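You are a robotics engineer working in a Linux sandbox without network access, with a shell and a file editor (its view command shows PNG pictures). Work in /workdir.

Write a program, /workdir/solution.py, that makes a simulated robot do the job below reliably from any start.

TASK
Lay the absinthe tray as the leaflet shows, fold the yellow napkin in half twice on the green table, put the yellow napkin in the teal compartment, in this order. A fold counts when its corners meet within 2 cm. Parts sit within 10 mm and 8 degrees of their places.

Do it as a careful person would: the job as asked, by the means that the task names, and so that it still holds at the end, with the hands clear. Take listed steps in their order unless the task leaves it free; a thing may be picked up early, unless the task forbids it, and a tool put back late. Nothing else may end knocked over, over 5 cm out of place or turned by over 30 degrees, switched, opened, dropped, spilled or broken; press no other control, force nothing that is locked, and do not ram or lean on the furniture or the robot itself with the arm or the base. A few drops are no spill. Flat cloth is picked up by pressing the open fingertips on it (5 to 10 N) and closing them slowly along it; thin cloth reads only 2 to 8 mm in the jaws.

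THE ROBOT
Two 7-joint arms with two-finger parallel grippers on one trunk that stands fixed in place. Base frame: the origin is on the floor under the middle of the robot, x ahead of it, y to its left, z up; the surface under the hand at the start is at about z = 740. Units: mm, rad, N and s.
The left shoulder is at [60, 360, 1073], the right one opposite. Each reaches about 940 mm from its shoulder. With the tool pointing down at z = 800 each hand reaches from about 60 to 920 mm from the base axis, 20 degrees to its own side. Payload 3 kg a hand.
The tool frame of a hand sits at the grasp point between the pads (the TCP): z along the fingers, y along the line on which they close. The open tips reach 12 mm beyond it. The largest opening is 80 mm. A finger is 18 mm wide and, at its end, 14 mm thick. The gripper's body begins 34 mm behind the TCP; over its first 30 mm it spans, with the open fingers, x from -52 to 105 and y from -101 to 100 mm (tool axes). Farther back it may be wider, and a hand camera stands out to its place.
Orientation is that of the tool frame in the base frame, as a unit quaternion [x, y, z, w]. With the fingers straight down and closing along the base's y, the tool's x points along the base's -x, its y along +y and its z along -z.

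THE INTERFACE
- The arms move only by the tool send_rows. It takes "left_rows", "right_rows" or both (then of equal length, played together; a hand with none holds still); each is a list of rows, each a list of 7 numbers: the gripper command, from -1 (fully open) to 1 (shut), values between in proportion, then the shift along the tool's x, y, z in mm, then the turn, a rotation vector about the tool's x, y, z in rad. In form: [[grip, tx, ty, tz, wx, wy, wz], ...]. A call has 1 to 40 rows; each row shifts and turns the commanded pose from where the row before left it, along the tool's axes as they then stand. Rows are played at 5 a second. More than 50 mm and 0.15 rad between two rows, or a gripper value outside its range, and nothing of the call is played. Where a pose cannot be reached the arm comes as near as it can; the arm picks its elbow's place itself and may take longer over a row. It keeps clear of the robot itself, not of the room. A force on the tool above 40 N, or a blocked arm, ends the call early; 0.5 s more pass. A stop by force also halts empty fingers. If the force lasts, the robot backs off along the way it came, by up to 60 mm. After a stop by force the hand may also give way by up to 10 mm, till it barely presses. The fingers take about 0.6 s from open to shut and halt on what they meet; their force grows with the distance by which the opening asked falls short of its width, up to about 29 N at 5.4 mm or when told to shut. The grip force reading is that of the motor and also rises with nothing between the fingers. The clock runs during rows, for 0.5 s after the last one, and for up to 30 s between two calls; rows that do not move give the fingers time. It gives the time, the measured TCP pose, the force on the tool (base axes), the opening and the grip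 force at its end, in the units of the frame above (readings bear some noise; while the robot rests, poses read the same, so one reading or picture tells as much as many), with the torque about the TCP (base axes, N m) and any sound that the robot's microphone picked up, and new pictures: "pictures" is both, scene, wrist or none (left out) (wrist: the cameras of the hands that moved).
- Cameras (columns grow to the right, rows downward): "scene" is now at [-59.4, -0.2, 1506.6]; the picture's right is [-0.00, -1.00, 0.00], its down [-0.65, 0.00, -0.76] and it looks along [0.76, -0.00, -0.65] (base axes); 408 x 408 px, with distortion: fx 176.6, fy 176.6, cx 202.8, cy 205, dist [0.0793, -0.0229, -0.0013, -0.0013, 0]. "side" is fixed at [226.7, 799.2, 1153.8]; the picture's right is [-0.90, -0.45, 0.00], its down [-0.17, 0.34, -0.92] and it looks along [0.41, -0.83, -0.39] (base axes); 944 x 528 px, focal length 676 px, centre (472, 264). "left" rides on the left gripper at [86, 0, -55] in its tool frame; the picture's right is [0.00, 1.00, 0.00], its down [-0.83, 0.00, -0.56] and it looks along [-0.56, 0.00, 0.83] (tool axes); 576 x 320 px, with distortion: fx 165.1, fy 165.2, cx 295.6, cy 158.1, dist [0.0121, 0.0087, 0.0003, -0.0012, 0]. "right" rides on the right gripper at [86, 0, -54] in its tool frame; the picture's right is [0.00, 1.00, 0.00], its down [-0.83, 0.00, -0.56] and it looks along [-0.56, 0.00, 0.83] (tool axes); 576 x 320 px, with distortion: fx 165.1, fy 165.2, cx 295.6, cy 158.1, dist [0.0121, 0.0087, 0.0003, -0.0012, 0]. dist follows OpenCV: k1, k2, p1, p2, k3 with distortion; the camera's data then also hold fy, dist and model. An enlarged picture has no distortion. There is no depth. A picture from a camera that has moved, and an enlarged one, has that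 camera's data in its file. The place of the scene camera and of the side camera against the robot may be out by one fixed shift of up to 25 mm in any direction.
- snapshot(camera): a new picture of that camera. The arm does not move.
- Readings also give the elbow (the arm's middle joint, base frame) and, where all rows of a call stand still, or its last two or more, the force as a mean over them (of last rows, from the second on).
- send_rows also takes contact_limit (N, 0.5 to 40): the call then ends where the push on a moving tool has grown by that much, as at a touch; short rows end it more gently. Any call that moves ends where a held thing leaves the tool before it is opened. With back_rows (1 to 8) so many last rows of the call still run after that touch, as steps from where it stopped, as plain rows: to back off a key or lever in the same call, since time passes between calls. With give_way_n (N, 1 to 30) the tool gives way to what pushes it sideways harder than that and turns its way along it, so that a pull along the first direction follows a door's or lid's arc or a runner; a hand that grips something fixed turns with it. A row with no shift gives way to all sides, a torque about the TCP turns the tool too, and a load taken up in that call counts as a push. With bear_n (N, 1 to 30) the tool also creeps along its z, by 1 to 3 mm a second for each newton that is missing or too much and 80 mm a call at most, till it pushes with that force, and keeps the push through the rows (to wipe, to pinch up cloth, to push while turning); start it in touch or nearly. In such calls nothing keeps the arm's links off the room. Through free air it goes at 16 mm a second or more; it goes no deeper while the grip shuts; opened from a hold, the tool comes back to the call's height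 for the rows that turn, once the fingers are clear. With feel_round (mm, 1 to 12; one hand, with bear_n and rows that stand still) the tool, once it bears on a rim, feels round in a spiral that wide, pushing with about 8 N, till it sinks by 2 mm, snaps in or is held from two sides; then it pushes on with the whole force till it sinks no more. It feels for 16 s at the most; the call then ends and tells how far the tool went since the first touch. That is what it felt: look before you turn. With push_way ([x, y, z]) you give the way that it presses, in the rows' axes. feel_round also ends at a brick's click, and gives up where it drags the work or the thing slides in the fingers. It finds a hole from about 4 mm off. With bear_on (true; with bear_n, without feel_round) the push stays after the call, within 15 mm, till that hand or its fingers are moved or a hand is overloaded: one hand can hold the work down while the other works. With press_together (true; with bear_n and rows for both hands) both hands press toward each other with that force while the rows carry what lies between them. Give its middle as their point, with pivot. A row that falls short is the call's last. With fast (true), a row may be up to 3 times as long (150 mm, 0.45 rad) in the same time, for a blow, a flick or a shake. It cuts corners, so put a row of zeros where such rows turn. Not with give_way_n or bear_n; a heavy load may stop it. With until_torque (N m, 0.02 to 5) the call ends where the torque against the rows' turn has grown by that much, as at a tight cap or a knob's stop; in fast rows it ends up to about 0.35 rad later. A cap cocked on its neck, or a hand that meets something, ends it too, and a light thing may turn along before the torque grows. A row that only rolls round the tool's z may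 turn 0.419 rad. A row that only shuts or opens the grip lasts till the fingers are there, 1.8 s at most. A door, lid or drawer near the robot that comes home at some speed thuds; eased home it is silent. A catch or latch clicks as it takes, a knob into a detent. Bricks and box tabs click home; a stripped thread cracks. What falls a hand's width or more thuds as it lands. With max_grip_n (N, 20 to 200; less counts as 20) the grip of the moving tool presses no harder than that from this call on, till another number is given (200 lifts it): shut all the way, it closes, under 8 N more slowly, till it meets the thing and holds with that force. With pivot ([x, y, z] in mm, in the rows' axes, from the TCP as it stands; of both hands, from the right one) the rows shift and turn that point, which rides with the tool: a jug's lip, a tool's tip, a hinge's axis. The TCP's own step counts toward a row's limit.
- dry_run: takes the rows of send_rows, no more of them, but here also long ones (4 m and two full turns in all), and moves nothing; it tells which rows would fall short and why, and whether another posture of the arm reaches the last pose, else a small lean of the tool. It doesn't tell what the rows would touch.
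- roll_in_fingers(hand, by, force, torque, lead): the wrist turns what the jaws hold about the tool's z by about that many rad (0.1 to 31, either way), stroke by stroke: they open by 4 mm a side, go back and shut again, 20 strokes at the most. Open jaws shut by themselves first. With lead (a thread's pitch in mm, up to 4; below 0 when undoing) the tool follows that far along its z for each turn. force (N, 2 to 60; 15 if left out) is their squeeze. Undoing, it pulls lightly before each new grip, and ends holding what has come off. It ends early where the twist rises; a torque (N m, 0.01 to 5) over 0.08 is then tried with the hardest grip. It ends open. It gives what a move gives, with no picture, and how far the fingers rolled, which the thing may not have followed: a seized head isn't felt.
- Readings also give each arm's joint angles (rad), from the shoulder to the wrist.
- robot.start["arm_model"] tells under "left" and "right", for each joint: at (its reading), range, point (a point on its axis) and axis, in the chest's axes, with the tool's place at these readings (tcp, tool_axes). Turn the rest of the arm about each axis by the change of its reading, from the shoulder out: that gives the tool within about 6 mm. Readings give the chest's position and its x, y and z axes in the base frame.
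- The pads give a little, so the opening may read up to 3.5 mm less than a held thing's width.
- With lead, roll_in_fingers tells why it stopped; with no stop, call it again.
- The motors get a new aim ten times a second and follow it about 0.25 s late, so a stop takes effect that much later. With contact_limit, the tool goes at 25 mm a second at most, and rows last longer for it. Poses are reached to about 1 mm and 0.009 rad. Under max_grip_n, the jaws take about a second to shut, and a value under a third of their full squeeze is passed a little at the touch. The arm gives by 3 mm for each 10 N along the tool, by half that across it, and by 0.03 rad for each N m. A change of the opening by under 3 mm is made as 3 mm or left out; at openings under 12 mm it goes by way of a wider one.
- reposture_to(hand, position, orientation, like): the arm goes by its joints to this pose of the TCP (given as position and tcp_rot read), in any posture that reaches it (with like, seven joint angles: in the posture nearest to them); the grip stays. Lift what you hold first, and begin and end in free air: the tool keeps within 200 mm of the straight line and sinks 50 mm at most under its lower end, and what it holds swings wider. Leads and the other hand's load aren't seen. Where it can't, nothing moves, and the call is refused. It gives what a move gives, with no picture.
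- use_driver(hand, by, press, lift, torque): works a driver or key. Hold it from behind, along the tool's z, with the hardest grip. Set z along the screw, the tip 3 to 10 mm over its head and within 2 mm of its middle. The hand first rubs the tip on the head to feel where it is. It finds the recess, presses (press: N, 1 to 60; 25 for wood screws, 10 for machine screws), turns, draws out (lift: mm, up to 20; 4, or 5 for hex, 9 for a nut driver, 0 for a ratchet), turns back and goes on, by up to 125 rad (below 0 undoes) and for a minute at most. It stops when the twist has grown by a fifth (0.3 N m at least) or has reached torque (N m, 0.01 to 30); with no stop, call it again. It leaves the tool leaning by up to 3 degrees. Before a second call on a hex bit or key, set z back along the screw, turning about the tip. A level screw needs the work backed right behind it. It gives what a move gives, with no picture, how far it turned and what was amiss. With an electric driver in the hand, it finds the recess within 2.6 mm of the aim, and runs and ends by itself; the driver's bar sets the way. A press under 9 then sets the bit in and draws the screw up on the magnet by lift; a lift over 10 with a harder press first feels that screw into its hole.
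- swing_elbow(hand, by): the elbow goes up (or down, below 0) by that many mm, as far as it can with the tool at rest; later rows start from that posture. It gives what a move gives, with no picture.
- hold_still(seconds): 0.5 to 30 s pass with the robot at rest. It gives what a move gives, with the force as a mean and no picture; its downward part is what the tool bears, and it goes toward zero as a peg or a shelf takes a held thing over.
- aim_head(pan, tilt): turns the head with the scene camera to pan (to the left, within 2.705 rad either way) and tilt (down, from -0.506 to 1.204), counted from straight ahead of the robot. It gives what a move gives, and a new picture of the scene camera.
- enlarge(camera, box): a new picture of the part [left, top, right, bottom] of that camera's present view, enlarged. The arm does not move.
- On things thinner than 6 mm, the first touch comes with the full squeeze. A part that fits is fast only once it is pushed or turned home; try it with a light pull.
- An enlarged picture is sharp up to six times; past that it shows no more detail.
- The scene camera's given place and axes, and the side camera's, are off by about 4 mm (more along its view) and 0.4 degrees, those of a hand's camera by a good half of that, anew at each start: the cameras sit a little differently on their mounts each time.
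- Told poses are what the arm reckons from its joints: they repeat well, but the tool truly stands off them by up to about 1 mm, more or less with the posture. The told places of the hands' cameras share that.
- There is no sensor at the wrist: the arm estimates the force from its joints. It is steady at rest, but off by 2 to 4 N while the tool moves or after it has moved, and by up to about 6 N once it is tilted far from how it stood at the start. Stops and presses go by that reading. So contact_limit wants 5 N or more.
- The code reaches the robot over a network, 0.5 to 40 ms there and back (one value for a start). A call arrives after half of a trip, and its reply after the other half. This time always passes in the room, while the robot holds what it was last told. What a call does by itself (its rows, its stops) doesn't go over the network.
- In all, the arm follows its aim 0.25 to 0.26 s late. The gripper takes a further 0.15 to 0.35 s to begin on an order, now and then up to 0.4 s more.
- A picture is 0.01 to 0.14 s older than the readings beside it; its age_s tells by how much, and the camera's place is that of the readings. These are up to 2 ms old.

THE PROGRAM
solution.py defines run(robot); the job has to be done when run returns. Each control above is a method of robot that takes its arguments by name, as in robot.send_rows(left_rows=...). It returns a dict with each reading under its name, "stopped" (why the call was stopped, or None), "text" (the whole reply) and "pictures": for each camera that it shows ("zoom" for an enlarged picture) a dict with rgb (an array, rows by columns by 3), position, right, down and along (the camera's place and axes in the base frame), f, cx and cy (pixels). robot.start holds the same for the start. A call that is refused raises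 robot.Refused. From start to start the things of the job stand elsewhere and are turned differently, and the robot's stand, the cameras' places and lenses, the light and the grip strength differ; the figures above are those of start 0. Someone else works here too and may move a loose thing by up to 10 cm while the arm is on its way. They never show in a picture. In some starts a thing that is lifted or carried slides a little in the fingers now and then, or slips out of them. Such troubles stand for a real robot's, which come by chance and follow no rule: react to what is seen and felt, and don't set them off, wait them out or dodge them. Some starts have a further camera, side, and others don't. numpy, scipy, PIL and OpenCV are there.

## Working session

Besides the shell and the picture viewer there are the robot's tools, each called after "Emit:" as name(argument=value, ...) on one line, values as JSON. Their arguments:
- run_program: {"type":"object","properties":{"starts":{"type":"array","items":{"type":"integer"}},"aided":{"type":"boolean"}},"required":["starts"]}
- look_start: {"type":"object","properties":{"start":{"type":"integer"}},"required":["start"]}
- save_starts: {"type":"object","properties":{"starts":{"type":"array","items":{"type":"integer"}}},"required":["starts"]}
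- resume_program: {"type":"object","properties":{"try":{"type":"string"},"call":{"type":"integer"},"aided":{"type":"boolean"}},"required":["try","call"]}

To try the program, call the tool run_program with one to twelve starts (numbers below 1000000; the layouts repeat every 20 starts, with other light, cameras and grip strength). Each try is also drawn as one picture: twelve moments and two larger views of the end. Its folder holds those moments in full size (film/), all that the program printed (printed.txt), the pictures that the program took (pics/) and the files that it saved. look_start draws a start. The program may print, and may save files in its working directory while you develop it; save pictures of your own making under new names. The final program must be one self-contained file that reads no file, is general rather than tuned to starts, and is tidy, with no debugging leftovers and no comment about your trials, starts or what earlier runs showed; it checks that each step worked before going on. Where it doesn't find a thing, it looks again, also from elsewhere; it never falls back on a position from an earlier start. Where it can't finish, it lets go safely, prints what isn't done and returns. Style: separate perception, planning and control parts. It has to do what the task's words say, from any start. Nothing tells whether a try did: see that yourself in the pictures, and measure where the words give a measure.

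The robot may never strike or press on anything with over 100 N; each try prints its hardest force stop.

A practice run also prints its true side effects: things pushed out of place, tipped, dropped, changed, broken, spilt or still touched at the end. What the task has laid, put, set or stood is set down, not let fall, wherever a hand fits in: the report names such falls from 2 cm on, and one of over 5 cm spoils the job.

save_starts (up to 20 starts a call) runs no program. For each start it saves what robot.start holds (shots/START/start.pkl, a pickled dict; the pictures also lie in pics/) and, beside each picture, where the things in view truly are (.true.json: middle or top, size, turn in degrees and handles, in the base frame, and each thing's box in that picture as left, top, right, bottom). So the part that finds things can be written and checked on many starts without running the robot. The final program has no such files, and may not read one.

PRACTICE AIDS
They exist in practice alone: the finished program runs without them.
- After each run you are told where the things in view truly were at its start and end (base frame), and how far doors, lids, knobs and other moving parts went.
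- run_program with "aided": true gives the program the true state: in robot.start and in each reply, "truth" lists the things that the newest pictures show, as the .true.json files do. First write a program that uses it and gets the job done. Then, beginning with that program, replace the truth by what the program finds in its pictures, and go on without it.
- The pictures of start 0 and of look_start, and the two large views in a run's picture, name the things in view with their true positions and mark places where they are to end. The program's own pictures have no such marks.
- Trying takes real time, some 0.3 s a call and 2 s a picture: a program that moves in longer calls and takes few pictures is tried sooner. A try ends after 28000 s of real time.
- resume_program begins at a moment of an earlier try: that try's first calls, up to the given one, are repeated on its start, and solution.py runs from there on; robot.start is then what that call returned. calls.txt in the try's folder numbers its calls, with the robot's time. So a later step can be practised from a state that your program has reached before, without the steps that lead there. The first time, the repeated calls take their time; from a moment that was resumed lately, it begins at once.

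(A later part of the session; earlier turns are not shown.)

```bash
cd /workdir && wc -l src/*.py && cat src/2_perception.py
```

```text
   63 src/0_head.py
  106 src/1_geometry.py
  485 src/2_perception.py
  384 src/3_planning.py
  206 src/3b_cloth_planning.py
  121 src/4_control.py
  271 src/5_task.py
  258 src/6_cloth.py
 1894 total

# ======================================================================== perception

Layer = namedtuple('Layer', 'z lines colour weight', defaults=(None, 1))
Match = namedtuple('Match', 'fit frame')

# Tints are log(red / green), log(blue / green) and log(green), counted from those of the table.
COLOURS = {
    'green': ((0, 0, -0.1), (0.2, 0.2, 1.2)),
    'yellow': ((0.45, -0.88, 0.35), (0.3, 0.55, 1.3)),
    'white': ((0.28, 0.17, 0.9), (0.2, 0.2, 0.7)),
    'paper': ((0.28, 0.13, 0.6), (0.2, 0.2, 0.7)),
    'wood': ((0.56, -0.19, 0.2), (0.22, 0.22, 0.9)),
    'teal': ((-0.42, 0.33, 0), (0.3, 0.25, 1)),
    'steel': ((0.25, 0.15, 0.4), (0.3, 0.22, 2.5)),
}


def circle(radius, x=0, y=0):
    return (ring(radius, 0, 36)[[*range(36), 0], :2] + [x, y]).tolist()


def mirrored(half):
    """A closed outline from its half at positive y, given with x falling."""
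    return [*half, *[(x, -y) for x, y in reversed(half)], half[0]]


def box(length, width, x=0, y=0):
    return np.add(mirrored([(length, width), (-length, width)]), [x, y]).tolist()


SPOON_OUTLINE = mirrored([(75.5, 0), (60, 10.8), (18, 19.6), (13, 19.6), (7, 17.6), (-10.5, 6),
                          (-11, 4.1), (-71, 5.9), (-75.5, 2.5)])
RINGS = [circle(58.2, *LARGE_RING[:2]), circle(30.5, *SMALL_RING[:2])]

# What a camera above sees of each thing: level lines, counterclockwise round their colour.
MODELS = {
    'table': [Layer(0, [[(-8.7, 400), (-8.7, -400)]], 'green')],
    'leaflet': [Layer(1, [[(0, 210), (0, -210)]], 'paper'),
                Layer(9, [[(10, 210), (0, 210)], [(0, -210), (10, -210)]], 'paper', 0.5)],
    'tray': [Layer(6, [box(99, 98, *COMPARTMENT[:2])], 'teal', 0.5), Layer(6, RINGS, None, 2),
             Layer(21, [box(106, 171)])],
    'rest': [Layer(6, [box(120, 25)], 'wood')],
    'saucer': [Layer(15, [circle(50)], 'white'), Layer(18.5, [circle(53.8)])],
    'carafe': [Layer(107.5, [circle(11.6)], 'wood'), Layer(50, [circle(27)], None, 0.5),
               Layer(1, [circle(26.5)], None, 0.5)],
    'spoon': [Layer(2, [SPOON_OUTLINE], 'steel')],
    'cube': [Layer(16, [box(8, 8)], 'white'), Layer(16, [box(8, 8)]), Layer(0, [box(8, 8)])],
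    'glass': [Layer(127.3, [circle(36.4)], None, 2), Layer(102, [circle(33.4)]),
              Layer(47, [circle(19.8)]), Layer(3, [circle(32.3)])],
}
EDGE = [Layer(0, [[(-8.7, 80), (-8.7, -80)]], 'green')]
HULLS = {'leaflet': [(x, y, 1.75 * x) for x in (0, 150) for y in (-212, 212)],
         'saucer': ring(52, 15, 24)}
CELL = {'table': 3, 'leaflet': 5, 'tray': 6, 'rest': 5, 'saucer': 3, 'spoon': 3}  # else 2 mm
GOOD_FIT = {'table': 0.4, 'leaflet': 0.5, 'tray': 0.55, 'rest': 0.45, 'saucer': 0.5, 'carafe': 0.3,
            'spoon': 0.28, 'cube': 0.36, 'glass': 0.22}
PAD_CORNER = (8.1, 50.0, -4.9)  # of an open finger, where it is nearest to the camera
FINGER_OUTLINES = [[(-1, 13), (15, 13), (15, -8), (-1, -8)],
                   [(7, -5), (17, -5), (34, -36), (14, -36)]]
PAD_EDGES = [(-13, -7.4), (0, 0), (0, -1.5), (10, -7.3)]  # as seen from 100 mm


def likeness(colour, tints):
    middle, spread = np.float32(COLOURS[colour])
    apart = (tints - middle) / spread
    return np.clip(2 - 1.5 * np.sqrt(np.einsum('ijk,ijk->ij', apart, apart)), 0, 1)


class Patch:
    """A level grid of square cells; its rows run along x and its columns along y."""

    def __init__(self, centre, reach, cell):
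        self.half = np.ceil(np.broadcast_to(reach, 2) / cell).astype(int)
        self.origin, self.cell = np.asarray(centre)[:3] - [*self.half * cell, 0], cell
        self.size = tuple((2 * self.half[::-1] + 1).tolist())

    def points(self, rows, columns):
        return self.origin + self.cell * np.stack([rows, columns, 0 * rows], axis=-1)


class View:
    """A picture without distortion, and the camera that took it."""

    def __init__(self, picture, place, axes):
        self.place, self.axes = np.asarray(place, float), axes
        f, cx, cy = picture['f'], picture['cx'] - 0.5, picture['cy'] - 0.5
        self.lens = np.array([[f, 0, cx], [0, f, cy], [0, 0, 1]])
        red, green, blue = np.log(picture['rgb'].astype('f4') + 6).transpose(2, 0, 1)
        self.tints = cv2.GaussianBlur(np.dstack([red - green, blue - green, green]), (0, 0), 0.7)
        self.clear = np.ones(green.shape, 'f4')

    def pixels(self, points):
        seen = (points - self.place) @ self.axes.T @ self.lens.T
        return seen[..., :2] / np.maximum(seen[..., 2:], 1)

    def rays(self, pixels):
        pixels = np.concatenate([pixels, np.ones_like(pixels[..., :1])], axis=-1)
        return pixels @ np.linalg.inv(self.lens).T @ self.axes

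    def box(self, point, span):
        """The part of the picture, in its own proportions, that shows a span round a point."""
        size = np.array(self.clear.shape[::-1])
        depth = (point - self.place) @ self.axes[2]
        half = size / 2 * np.clip(span * self.lens[0, 0] / depth / size[1], 1 / 6, 1)
        middle = np.clip(self.pixels(point), half, size - half)
        return [*middle - half, *middle + half]

    def hide(self, points):
        """Leaves out what lies behind the hull of the points."""
        hull = cv2.convexHull(np.clip(self.pixels(points), -1e4, 1e4).astype('i4'))
        cv2.fillConvexPoly(self.clear, hull, 0)

    def cross_out(self, name, frame):
        """Leaves out a thing that has been found, lest its edges pass for another's."""
        if name in HULLS:
            self.hide(placed(frame, HULLS[name]))
        for layer in MODELS[name]:
            for line in layer.lines:
                pixels = self.pixels(placed(frame, [(x, y, layer.z) for x, y in line]))
                cv2.polylines(self.clear, [np.clip(pixels, -1e4, 1e4).astype('i4')], False, 0, 5)

    def table_tint(self):
        red, blue, _ = self.tints.transpose(2, 0, 1)
        return self.tints[(red < -0.08) & (red > -0.45) & (blue < -0.15) & (blue > -0.6)]

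    def plan(self, image, patch):
        """An image of this view laid onto a patch, and where the view covers it."""
        cells = np.column_stack([(0, patch.cell, 0), (patch.cell, 0, 0), patch.origin - self.place])
        mapping = self.lens @ self.axes @ cells
        flags = cv2.INTER_LINEAR | cv2.WARP_INVERSE_MAP
        return (cv2.warpPerspective(image, mapping, patch.size, None, flags, cv2.BORDER_REPLICATE),
                cv2.warpPerspective(self.clear, mapping, patch.size, None, flags))

    def evidence(self, patch, colour):
        """Per cell: the doubled direction of any edge there, however faint, and the colour."""
        distance = abs(self.place[2] - patch.origin[2])
        fine = int(np.clip(round(patch.cell * self.lens[0, 0] / distance / 1.3), 1, 4))
        middle = patch.points(*patch.half)
        finer = Patch(middle, (patch.half * fine + fine // 2 - 0.01) * patch.cell / fine,
                      patch.cell / fine)
        tints, clear = self.plan(self.tints, finer)
        dx, dy = (cv2.Sobel(tints, -1, *order, scale=1 / 8) for order in ((0, 1), (1, 0)))
        xx, yy, xy = (np.einsum('ijk,ijk->ij', a, b) for a, b in ((dx, dx), (dy, dy), (dx, dy)))
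        layers = np.dstack([xx - yy, 2 * xy, xx + yy, clear])
        layers = cv2.GaussianBlur(cv2.resize(layers, patch.size, interpolation=cv2.INTER_AREA),
                                  (0, 0), 0.7)
        clear = (layers[..., 3:] > 0.95).astype('f4')
        if not clear.any():
            return 0, clear
        edges = layers[..., :2] / (layers[..., 2:3] + 4 * np.median(layers[..., 2:3][clear > 0]))
        shade = (cv2.resize(likeness(colour, tints), patch.size, interpolation=cv2.INTER_AREA)
                 if colour else 0 * clear)
        return np.dstack([edges, shade]) * clear, clear


def extent(layer):
    return np.linalg.norm(np.concatenate(layer.lines), axis=1).max()


def templates(layer, yaws, cell, half):
    """For each yaw, the evidence that a layer should leave, as weights per cell."""
    pieces = []
    for line in layer.lines:
        corners = np.array(line) @ [1, 1j] / cell
        counts = np.ceil(2 * np.abs(np.diff(corners))).astype(int)
        pieces.append(np.append(corners[0], divided(corners, counts)))
    middles = np.concatenate([(piece[1:] + piece[:-1]) / 2 for piece in pieces])
    steps = np.concatenate([np.diff(piece) for piece in pieces])
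    shares = layer.weight * np.abs(steps) / np.abs(steps).sum()
    for turn in np.exp(1j * yaws):
        points, outward = middles * turn + half * (1 + 1j), -1j * turn * steps / np.abs(steps)
        marks = [(0, points, (outward ** 2).real), (1, points, (outward ** 2).imag)]
        if layer.colour:
            marks += [(2, points - side * outward * max(1, 2 / cell), side) for side in (1, -1)]
        weights = np.zeros((2 * half + 1, 2 * half + 1, 3), 'f4')
        for kind, at, value in marks:
            np.add.at(weights, (np.rint(at.real).astype(int), np.rint(at.imag).astype(int), kind),
                      value * shares)
        yield weights


def search(model, views, frame, reach, turns, cell):
    """Where near a frame, and in which of the turns from it, a model fits the views best."""
    yaws, reach = frame[3] + np.asarray(turns, float), np.ceil(np.broadcast_to(reach, 2) / cell)
    fits = np.zeros((len(yaws), *(2 * reach + 1).astype(int)), 'f4')
    for layer in model:
        half = int((extent(layer) + 2) / cell) + 3
        patch = Patch(frame[:3] + UP * layer.z, (reach + half - 0.01) * cell, cell)
        found, cover = map(sum, zip(*(view.evidence(patch, layer.colour) for view in views)))
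        found = np.zeros(3, 'f4') + found / np.maximum(cover, 1)
        for fit, weights in zip(fits, templates(layer, yaws, cell, half)):
            fit += cv2.matchTemplate(found, weights, cv2.TM_CCORR)
    fits /= sum(layer.weight * (2 if layer.colour else 1) for layer in model)
    peak = np.array(np.unravel_index(fits.argmax(), fits.shape))
    low = np.maximum(peak - 3, 0)
    near = fits[tuple(slice(a, b + 4) for a, b in zip(low, peak))]
    turn, *cells = low + ndimage.center_of_mass(np.maximum(near - fits.max() * 0.9, 1e-9))
    return Match(float(fits.max()), np.array([*frame[:2] + (cells - reach) * cell, frame[2],
                                              np.interp(turn, range(len(yaws)), yaws)]))


def locate(name, views, frame, reach, swing):
    """The best match for a thing within a reach and a turn of a frame, coarse and then fine."""
    model, cell = MODELS[name], CELL.get(name, 2)
    swing = min(swing, math.pi / SYMMETRY.get(name, 1)) * (SYMMETRY.get(name) != ROUND)
    cells = (cell, cell / 4)
    if name == 'cube' and on_glass(frame):  # against bright steel only the edges of its top tell
        model, cells, reach = model[1:2], cells[1:], min(reach, 9)
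    for cell in cells:
        step = 1.2 * cell / max(map(extent, model))
        count = math.ceil(swing / step)
        match = search(model, views, frame, reach, step * np.arange(-count, count + 1), cell)
        frame, reach, swing = match.frame, np.minimum(reach, 2 * cell), min(swing, step)
    return match


def napkin_outline(views, centre, reach, cell=0.5):
    """The points round the largest yellow area near a centre and at its height."""
    patch = Patch(centre, reach, cell)
    plans = [view.plan(likeness('yellow', view.tints), patch) for view in views]
    vote = sum((yellow - 0.5) * clear for yellow, clear in plans)
    mask = (cv2.GaussianBlur(vote, (0, 0), 1.3) > 0.01).astype('u1')
    contours = cv2.findContours(mask, cv2.RETR_EXTERNAL, cv2.CHAIN_APPROX_NONE)[0]
    if not any(cv2.contourArea(contour) * cell ** 2 > 1500 for contour in contours):
        return None
    columns, rows = max(contours, key=cv2.contourArea)[:, 0].T
    return patch.points(rows, columns)


def area(outline):
    return cv2.contourArea(outline[:, :2].astype('f4'))


def farthest(outline, way):
    """The tip of an outline in a direction."""
    along = outline @ heading(way)
    middle = outline[along > along.max() - 2].mean(axis=0)
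    return middle + heading(way) * (along.max() - middle @ heading(way))


def corners_of(outline, way=0.0):
    """Near left, near right, far right and far left, looking along a way."""
    return np.array([farthest(outline, way + turn * DEG) for turn in (135, -135, -45, 45)])


def lengthwise(corners):
    """The way from the near corners to the far ones."""
    return bearing(corners[2:].sum(axis=0) - corners[:2].sum(axis=0))


class Camera:
    """The head's camera."""

    def __init__(self, robot, name):
        self.robot, self.name = robot, name
        self.whole, self.tint = robot.start['pictures'][name], np.zeros(3, 'f4')

    def shoot(self, box):
        return self.robot.enlarge(camera=self.name, box=list(map(float, box)))['pictures']['zoom']

    def view(self, picture):
        view = View(picture, picture['position'],
                    np.array([picture['right'], picture['down'], picture['along']]))
        view.tints -= self.tint
        return view

    def look(self, point, span):
        return self.view(self.shoot(self.view(self.whole).box(point, span)))

    def balance(self, views):
        """Counts all tints from that of the table in these views."""
        self.tint = np.median(np.concatenate([view.table_tint() for view in views]), axis=0)


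class HandCamera(Camera):
    """A hand's camera. Its mount is a little off, so it is measured against the fingers."""

    def __init__(self, robot, arms, hand):
        super().__init__(robot, hand)
        told, pose = super().view(self.whole), arms.pose(hand)
        self.arms, self.axes = arms, told.axes @ tool_axes(pose)
        self.place = (told.place - pose[:3]) @ tool_axes(pose)

    def calibrate(self, pictures):
        """Takes pictures in which the open fingers stand before changing ground."""
        views = [View(picture, 100 * UP, np.array([[0, 1, 0], [1, 0, 0], -UP]))
                 for picture in pictures]
        self.balance(views)
        ends = []
        for side in (1, -1):
            model = [Layer(0, [np.multiply(PAD_EDGES, (1, side))])]
            corner = search(model, views, np.array([44, 60 * side, 0, 0]), 9, [0], 0.4).frame
            ends.append(np.array([corner[1], corner[0], 100]))
        middle = (ends[0] + ends[1]) * PAD_CORNER[1] / (ends[0][0] - ends[1][0])
        self.place = np.multiply(PAD_CORNER, (1, 0, 1)) - middle @ self.axes

    def stance(self):
        return self.arms.pose(self.name), self.arms.opening(self.name)

    def view(self, picture, stance=None):
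        """The view in a pose and with an opening, less the hand itself and the horizon."""
        pose, opening = stance or self.stance()
        axes = tool_axes(pose)
        view = View(picture, pose[:3] + axes @ self.place, self.axes @ axes.T)
        view.tints -= self.tint
        for side, outline in itertools.product((1, -1), FINGER_OUTLINES):
            corners = [(x, (opening / 2 + y) * side, z) for x in (-12, 12) for y, z in outline]
            view.hide(pose[:3] + corners @ axes.T)
        view.hide(pose[:3] + lattice((-900, 16), (-900, 900), (-35,)) @ axes.T)
        grid = np.dstack(np.meshgrid(*map(np.arange, view.clear.shape[::-1]))).astype('f4')
        view.clear *= view.rays(grid)[..., 2] < -0.1
        return view


class Eyes:
    """Keeps the scene, a dict of frames by name, and measures the napkin."""

    def __init__(self, robot, arms):
        self.cameras = {hand: HandCamera(robot, arms, hand) for hand in HANDS}
        self.head = Camera(robot, 'scene')
        self.scene, self.napkin, self.shots = {}, None, {hand: [] for hand in HANDS}

    def glance(self, near):
        """Takes each hand's picture of the table under it, and one of what lies nearer."""
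        for hand, camera in self.cameras.items():
            column = camera.whole['cx']
            for top in (2, 102) if near else (102,):
                picture = camera.shoot((column - 180, top, column + 180, top + 200))
                self.shots[hand].append((picture, camera.stance()))

    def take_stock(self, laid):
        """Finds all but the laid parts in the glances taken; returns the names that it missed."""
        views, missed = [], []
        for hand, camera in self.cameras.items():
            shots, self.shots[hand] = self.shots[hand], []
            if not self.scene:
                camera.calibrate([picture for picture, _ in shots[1:]])
            views += [camera.view(*shot) for shot in shots]
        outline = napkin_outline(views, np.array([600, 0, TABLE + 1]), (450, 650), 2)
        if outline is None:
            missed.append('napkin')
        else:
            self.napkin = corners_of(outline)
        for name in MODELS:
            settled = name in laid or (name == 'table' and name in self.scene)
            if not settled and not self.recognise(name, views):
                missed.append(name)
                continue
            for view in views:
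                view.cross_out(name, self.scene[name])
        return missed

    def recognise(self, name, views):
        """Looks for a thing where it was last, and then everywhere."""
        known = self.scene.get(name)
        if known is not None and self.confirm(name, views, known, 12):
            if np.all(np.abs(self.scene[name] - known) < (5, 5, 1, 2 * DEG)):
                self.scene[name] = known  # it may have been measured from nearer by
            return True
        front = self.scene.get('table', [370])[0]
        if name == 'table':
            searches = [((front, 0, TABLE), (220, 0), 0)]
        else:
            searches = [((front + 350, 0, TABLE), (350, 700), 0.25 if name == 'leaflet' else 4)]
        if name == 'spoon' and 'rest' in self.scene:
            searches.append((self.scene['rest'][:3] + UP * HEIGHT['rest'], 60, 4))
        match = max((locate(name, views, np.append(middle, 0), reach, swing)
                     for middle, reach, swing in searches), key=lambda match: match.fit)
        if name in PARTS and match.frame[2] == TABLE:
            standing = shifted(match.frame, UP * self.footing(match.frame))
            match = locate(name, views, standing, 8, 0.1)
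        if known is not None and on_glass(known):  # hard to make out from afar: a near look decides
            self.accept(name, match, lenient=False)
            return True
        return self.accept(name, match, lenient=True)

    def footing(self, frame):
        """How far the tray's floor raises a part that lies in that place."""
        _, _, length, width, _, floor = SOLIDS['tray'][0]
        x, y, _ = seen_from(self.scene.get('tray', np.zeros(4)), frame[:3])
        return floor * (abs(x) < length and abs(y) < width)

    def look(self, hand, point, span):
        return self.cameras[hand].look(point, span)

    def look_at(self, hand, name, span):
        return self.look(hand, self.scene[name][:3] + UP * HEIGHT[name], span)

    def accept(self, name, match, lenient):
        good = match.fit > GOOD_FIT[name] * (0.7 if lenient else 1)
        if good:
            self.scene[name] = match.frame
        return good

    def confirm(self, name, views, frame, reach, swing=0.2, lenient=False):
        """Notes where a thing is, if it is seen within reach of a frame."""
        return self.accept(name, locate(name, views, frame, reach, swing), lenient)

    def has_moved(self, hand, name):
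        """Whether a thing fits a hand's view clearly better elsewhere than where it was."""
        views, frame = [self.look(hand, self.scene[name][:3], 1000)], self.scene[name]
        here, best = locate(name, views, frame, 6, 0.04), locate(name, views, frame, 110, 0.3)
        return best.fit > max(here.fit + 0.12, 0.6 * GOOD_FIT[name])

    def slide(self, hand, name, frame):
        """How far a part in the fingers is seen to have slid from a frame, along its length."""
        views, slides = [self.look(hand, frame[:3], 1000)], np.arange(-20, 21, 2)
        fits = [search(MODELS[name], views, placed(frame, (slide, 0, 0, 0)), 1, [0], 1).fit
                for slide in slides]
        return slides[np.argmax(fits + 0.06 * (slides == 0))]

    def outline(self, hand, point, span):
        outline = napkin_outline([self.look(hand, point, span)], point, 0.65 * span)
        if outline is None:
            raise Trouble('the napkin is not in sight')
        return outline

    def corner(self, hand, point, way):
        """The napkin's corner that points a given way, from near by."""
        return farthest(self.outline(hand, point, 160), way)

    def measure_edge(self, hand, point):
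        """Notes exactly where the table's front edge is, which passes near the point."""
        match = search(EDGE, [self.look(hand, point, 200)], np.append(point, 0), (25, 0), [0], 1)
        if match.fit < 0.5:
            raise Trouble('the edge of the table is not in sight')
        self.scene['table'] = match.frame

    def lying(self, hand, state):
        """The outline of the napkin, if it is the rectangle that it should be in that state."""
        size = np.array(NAPKIN_SIZES[state])
        outline = self.outline(hand, self.napkin.mean(axis=0), 235 + size.sum() / 3)
        sides = np.sort(cv2.minAreaRect(outline[:, :2].astype('f4'))[1])
        if np.abs(sides / size - 1).max() > 0.1 or area(outline) < 0.8 * sides.prod():
            raise Trouble(f'the napkin is not seen lying {state}')
        self.napkin = corners_of(outline)
        return outline

    def napkin_sides(self):
        """The corners of the open napkin, each seen by the hand that stands over its side."""
        corners = self.napkin.copy()
        for hand, side in zip(HANDS, ([0, 3], [1, 2])):
            corners[side] = corners_of(self.outline(hand, corners[side].mean(axis=0), 280))[side]
        if np.abs(corners - self.napkin).max() > 12:
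            raise Trouble('the napkin has moved')
        return corners

    def strip_end(self, expected):
        """The frame at the far left corner of the once folded napkin, x along that."""
        left, right = (self.corner(hand, placed(expected, (0, y, 2)), expected[3] + turn * DEG)
                       for hand, y, turn in zip(HANDS, (0, -NAPKIN_SIDE / 2), (45, -45)))
        return np.array([*left[:2], TABLE, bearing(left - right) - math.pi / 2])

    def nearest_tip(self, point):
        """The napkin's corner that is nearest to the robot, as the head sees it."""
        view = self.head.look(point, 150)
        if not self.head.tint.any():
            self.head.balance([view])
            view.tints -= self.head.tint
        outline = napkin_outline([view], point, 110)
        return point if outline is None else farthest(outline, math.pi)

    def folded_napkin(self, hand, way):
        """The loose corners, which point about that way, and the closed one, from its sides."""
        outline = self.lying(hand, 'folded twice')
        loose = farthest(outline, way)
        frame = np.append(loose, bearing(outline.mean(axis=0) - loose))
        local = seen_from(frame, outline)
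        cuts = [local[np.abs(local[:, 0] - x) < 3, 1] for x in (130, 145, 160)]
        if not all(map(len, cuts)):
            raise Trouble('the folded napkin is not seen square')
        left, right = np.mean([(cut.max(), cut.min()) for cut in cuts], axis=0)
        self.napkin = corners_of(outline, way + 45 * DEG)
        return loose, placed(frame, (145 + (left - right) / 2, (left + right) / 2, 0))

    def napkin_in_tray(self, hand):
        """The outline of the napkin, if it lies folded within the compartment."""
        frame = placed(self.scene['tray'], (*COMPARTMENT, 0))
        outline = self.outline(hand, frame[:3] + UP * 4, 330)
        within = np.abs(seen_from(frame, outline)[:, :2]).max(axis=1) < 104
        if within.mean() < 0.85 or not 0.18 < area(outline) / NAPKIN_SIDE ** 2 < 0.3:
            raise Trouble('the napkin is not seen lying within the compartment')
        return outline
```

```bash
cd /workdir && cat src/6_cloth.py
```

```text
class NapkinFolder:
    """Folds the napkin twice and takes it to the tray."""

    # For the second fold: how far from the strip's sides the hands hold it, how far they draw it
    # taut, and where the left one lets its corner go, counted from the far corner.
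    INSET, STRETCH, LANDING = 9, 1.5, (4, 10)

    def __init__(self, worker):
        self.worker, self.arms, self.eyes = worker, worker.arms, worker.eyes
        self.scene, self.planner = worker.scene, ClothPlanner(worker.planner)
        self.loose_way = 45 * DEG  # in which the corners of the folded napkin point

    def look_at_napkin(self, hand, yaw, height):
        self.worker.look_from_above(hand, self.eyes.napkin.mean(axis=0), yaw, height)

    def holds(self, way):
        """The frame midway between the hands, and their poses in it."""
        poses = {hand: self.arms.pose(hand) for hand in HANDS}
        frame = np.array([*(poses['left'] + poses['right'])[:3] / 2, way])
        return frame, {hand: seen_from(frame, pose) for hand, pose in poses.items()}

    def postures(self):
        return {hand: (self.arms.pose(hand), self.arms.angles(hand)) for hand in HANDS}

    def carry(self, frames, holds, **options):
        self.arms.move(pair_paths(frames, holds), slack=12, **options)

    def let_go(self, opening, rest=0):
        self.arms.jaws(HANDS, opening, jaw_step=15, rest=rest)
        self.arms.nudge({hand: UP * 60 for hand in HANDS})
        self.arms.nudge({hand: UP * 120 for hand in HANDS})

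    def check_pinches(self):
        """Lets the cloth down again unless both hands have hold of it."""
        arms = self.arms
        if all(map(arms.holds, HANDS)):
            return True
        arms.play({hand: [at_height(arms.pose(hand), TABLE + 18)] for hand in HANDS}, step=10)
        self.let_go(30)
        return False

    def slide_flat(self, corners, slide):
        """Draws the flat napkin sideways under the open fingertips."""
        arms, hand = self.arms, 'left' if slide > 0 else 'right'
        frame, holds = self.planner.side_pinches(corners)
        pose = wound(hand, placed(frame, holds[hand]))
        self.worker.park(OTHER[hand])
        self.worker.travel(hand, shifted(pose, UP * 50), 80)
        arms.move({hand: [shifted(pose, UP * 6)]}, step=25, rest=2)
        arms.press(hand, 5, TABLE + 13.5)
        arms.nudge({hand: slide * heading(frame[3] + math.pi / 2)}, step=8, bear_n=5)
        arms.nudge({hand: UP * 80}, step=20)
        self.eyes.napkin = corners + [0, slide, 0]

    def fold_first(self):
        arms = self.arms
        edge = np.array([self.scene['table'][0], self.eyes.napkin[:, 1].mean(), TABLE])
        self.worker.look_from_above('left', edge + (30, 0, 0), 0, 240)
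        self.eyes.measure_edge('left', edge)
        self.look_at_napkin('left', 0, 380)
        self.eyes.lying('left', 'open')
        corners = self.eyes.napkin
        slide = self.planner.room_making(corners)
        if slide:
            self.slide_flat(corners, slide)
            return False
        frame, holds = self.planner.side_pinches(corners)
        for hand, path in pair_paths([shifted(frame, UP * 190)], holds).items():
            self.worker.travel(hand, path[0], 60)
        frame, holds = self.planner.side_pinches(self.eyes.napkin_sides())
        laying = self.planner.first_laying(holds, self.postures())
        self.carry([shifted(frame, UP * 50), shifted(frame, UP * 4)], holds, step=30)
        arms.wait(HANDS, 6, bear_n=7)
        arms.jaws(HANDS, 0, jaw_step=4, rest=0, bear_n=7)
        arms.wait(HANDS, 3)
        frame, holds = self.holds(frame[3])
        arms.nudge({hand: UP * 30 for hand in HANDS}, step=15)
        if not self.check_pinches():
            return False
        hanging = shifted(frame, UP * 172)
        self.carry([hanging], holds, step=15)
        self.carry([(hanging + laying[0]) / 2, laying[0]], holds, step=20, turn=0.08, rest=3)
        self.carry(laying[1:], holds, step=48)
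        self.let_go(30)
        self.eyes.napkin = placed(laying[-1], lattice((-130, 20), (-150, 150), (-18,)))
        return True

    def clamp(self, tips, thinnest):
        """Takes what overhangs the table's edge, each hand at its tip; False if it is missed."""
        arms = self.arms
        for lean in self.planner.CLAMP_LEANS:
            clamps = {hand: self.planner.edge_clamp(hand, tip, lean) for hand, tip in tips.items()}
            if all(arms.can_follow(hand, shifted(approach + closing, (-5, 0, 0)))
                   for hand, (approach, closing) in clamps.items()):
                break
        else:
            raise Trouble('the napkin cannot be reached at the edge of the table')
        approach, closing = ({hand: clamps[hand][part] for hand in tips} for part in (0, 1))
        for hand, (above, ready, _) in approach.items():
            arms.bend(hand, np.linspace(above, ready, 5), self.planner.CLAMP_POSTURE)
        arms.move({hand: approach[hand][1:] for hand in tips}, step=25)
        if arms.play(closing, step=4, jaw_step=6):
            arms.play({hand: approach[hand][::-1] for hand in tips}, step=10, jaw_step=10)
            return False
        arms.play({hand: closing[hand][-1:] for hand in tips}, step=4, jaw_step=6, rest=4)
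        if all(arms.opening(hand) > thinnest for hand in tips):
            return True
        arms.play({hand: closing[hand][::-1] + approach[hand][::-1] for hand in tips},
                  step=10, jaw_step=10)
        return False

    def fold_second(self):
        arms, eyes, planner = self.arms, self.eyes, self.planner
        self.look_at_napkin('left', 0, 330)
        eyes.lying('left', 'folded once')
        tips = {}
        for (hand, side), corner in zip(SIDE.items(), eyes.napkin):
            lookout = pose_at(corner + (60, 16 * side, 170), -side * math.pi / 2)
            self.worker.travel(hand, lookout, 80)
            tips[hand] = eyes.corner(hand, corner, side * 135 * DEG) - (0, side * self.INSET, 0)
        flap = self.scene['table'][0] - tips['left'][0] + 7
        if not self.clamp(tips, 1.0):
            return False
        spacing = distance(*tips.values()) + 2 * self.STRETCH
        end = np.array([*eyes.napkin[3, :2], TABLE, lengthwise(eyes.napkin)])
        inset = -seen_from(end, tips['left'])[1] - self.STRETCH
        arms.nudge({hand: UP * 15 for hand in HANDS})
        arms.move(planner.folding(end, inset, spacing, planner.RAISING[:1]), step=14, slack=10)
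        end = planner.drawing(end)[1]
        arms.move(planner.folding(end, inset, spacing, planner.RAISING), step=14, rest=1, slack=10)
        beyond, inset = self.LANDING
        end = placed(eyes.strip_end(end), (beyond - flap, 0, 0, 0))
        arms.move(planner.folding(end, inset, spacing, planner.LOWERING), step=10, rest=1, slack=10)
        self.let_go(72, rest=2)
        eyes.napkin = placed(end, lattice((flap, flap - 150), (0, -150), (3,)))
        return True

    def pat(self, hand, loose):
        """Brushes down the top corner, which may stand up; pressed, it could catch on a finger."""
        pose = self.planner.patting(hand, loose, self.loose_way)
        if pose is not None:
            self.worker.travel(hand, shifted(pose, UP * 45), 4)
            self.arms.move({hand: [shifted(pose, UP * 9)]}, step=12)
            self.arms.move({hand: [pose]}, step=3, rest=3)
            self.arms.nudge({hand: UP * 60}, step=12)

    def smooth_on_table(self):
        self.look_at_napkin('left', 0, 300)
        loose, _ = self.eyes.folded_napkin('left', self.loose_way)
        self.pat('left', at_height(loose, TABLE))
        return True

    def come_astride(self, loose, closed):
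        """Sets the left hand's fingers down behind the closed corner."""
        pose = self.planner.astride(loose, closed, -8)
        self.worker.travel('left', shifted(pose, UP * 50), 44)
        self.arms.move({'left': [shifted(pose, UP * 8)]}, step=25)
        self.arms.move({'left': [pose]}, step=4)

    def leave_corner(self):
        """Lifts the left hand off the napkin, which lies as far round as that has got."""
        frame = self.arms.pose('left')[:4]
        self.eyes.napkin, self.loose_way = placed(frame, [(-85, 0, -11)]), frame[3] + math.pi
        away = placed(frame, (15, 0, 3, 0, 0, 0))
        self.arms.move({'left': [away, shifted(away, UP * 100)]}, step=20)

    def turn_round(self, loose, closed):
        path = self.planner.turning(loose, closed)
        self.come_astride(loose, closed)
        self.arms.move({'left': path[:1]}, step=4)
        self.arms.play({'left': path[1:]}, step=10)
        self.leave_corner()

    def push_to_edge(self, loose, closed):
        """Slides the folded napkin, by its closed corner, till the loose corners overhang."""
        aim = self.scene['table'][0] - self.planner.CORNER_OVERHANG
        if loose[0] < aim + 6:
            return loose
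        self.come_astride(loose, closed)
        offset = loose - self.eyes.nearest_tip(loose)
        pose = self.planner.astride(loose, closed, 27)
        for _ in range(12):
            pose, loose = self.planner.pushing(pose, loose, aim)
            self.arms.move({'left': [pose]}, step=8)
            seen = self.eyes.nearest_tip(loose) + offset
            if distance(seen, loose) < 45:
                loose = seen
            if loose[0] < aim + 3:
                break
        self.leave_corner()
        return loose

    def take_corners(self, loose):
        """Takes the four loose corners at the table's edge; if so, gives the path to lay them."""
        lookout = pose_at((self.scene['table'][0] + 25, loose[1], TABLE + 150), math.pi / 2)
        self.worker.park('left')
        self.worker.travel('right', within_reach('right', lookout), 80)
        loose, closed = self.eyes.folded_napkin('right', math.pi)
        path = self.planner.tray_laying(bearing(closed - loose))
        tip = self.eyes.corner('right', np.array([*loose[:2], TABLE + 1]), math.pi)
        taken = tip[0] < self.scene['table'][0] - 25 and self.clamp({'right': tip}, 2.5)
        return path if taken else None

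    def lay_in_tray(self, path):
        arms = self.arms
        arms.move({'right': path[1:-1]}, step=15, slack=10)
        arms.play({'right': [np.append(path[-2], 60)]}, rest=4)
        arms.play({'right': path[-1:]}, step=10)
        self.loose_way = bearing(path[-1] - path[0])

    def stow(self):
        arms = self.arms
        self.look_at_napkin('left', 0, 300)
        loose, closed = self.eyes.folded_napkin('left', self.loose_way)
        if abs(bearing(closed - loose)) > 20 * DEG:
            self.turn_round(loose, closed)
            return False
        path = self.take_corners(self.push_to_edge(loose, closed))
        if not path:
            return False
        arms.move({'right': self.planner.peeling(arms.pose('right'))}, step=15, rest=2, slack=40)
        self.worker.travel('right', path[0], load=self.planner.HANGING, step=25)
        arms.wait(['right'], 3)
        if not arms.holds('right'):
            raise Trouble('the napkin has slipped from the fingers')
        self.lay_in_tray(path)
        return True

    def look_in_tray(self):
        self.worker.look_from_above('right', placed(self.scene['tray'], COMPARTMENT), 0, 320)
        return self.eyes.napkin_in_tray('right')

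    def smooth_in_tray(self):
        loose = farthest(self.look_in_tray(), self.loose_way)
        self.pat('right', at_height(loose, TABLE + COMPARTMENT[2]))
        self.look_in_tray()
        return True


def run(robot):
    worker = Worker(robot)
    layer, folder = TrayLayer(worker), NapkinFolder(worker)
    steps = [('laying the tray', layer.lay_next, 40),
             ('the first fold', folder.fold_first, 6),
             ('the second fold', folder.fold_second, 4),
             ('smoothing the folded napkin', folder.smooth_on_table, 3),
             ('putting it in the teal compartment', folder.stow, 6),
             ('smoothing it there', folder.smooth_in_tray, 3),
             ('the last check of the tray', layer.check_stack, 2)]
    try:
        worker.survey()
        while steps:
            worker.persist(*steps[0][1:])
            steps.pop(0)
    except Exception as reason:  # whatever it is, the hands have to let go safely
        print(f"Not done: {', '.join(step[0] for step in steps)} ({reason})")
    worker.withdraw()
```

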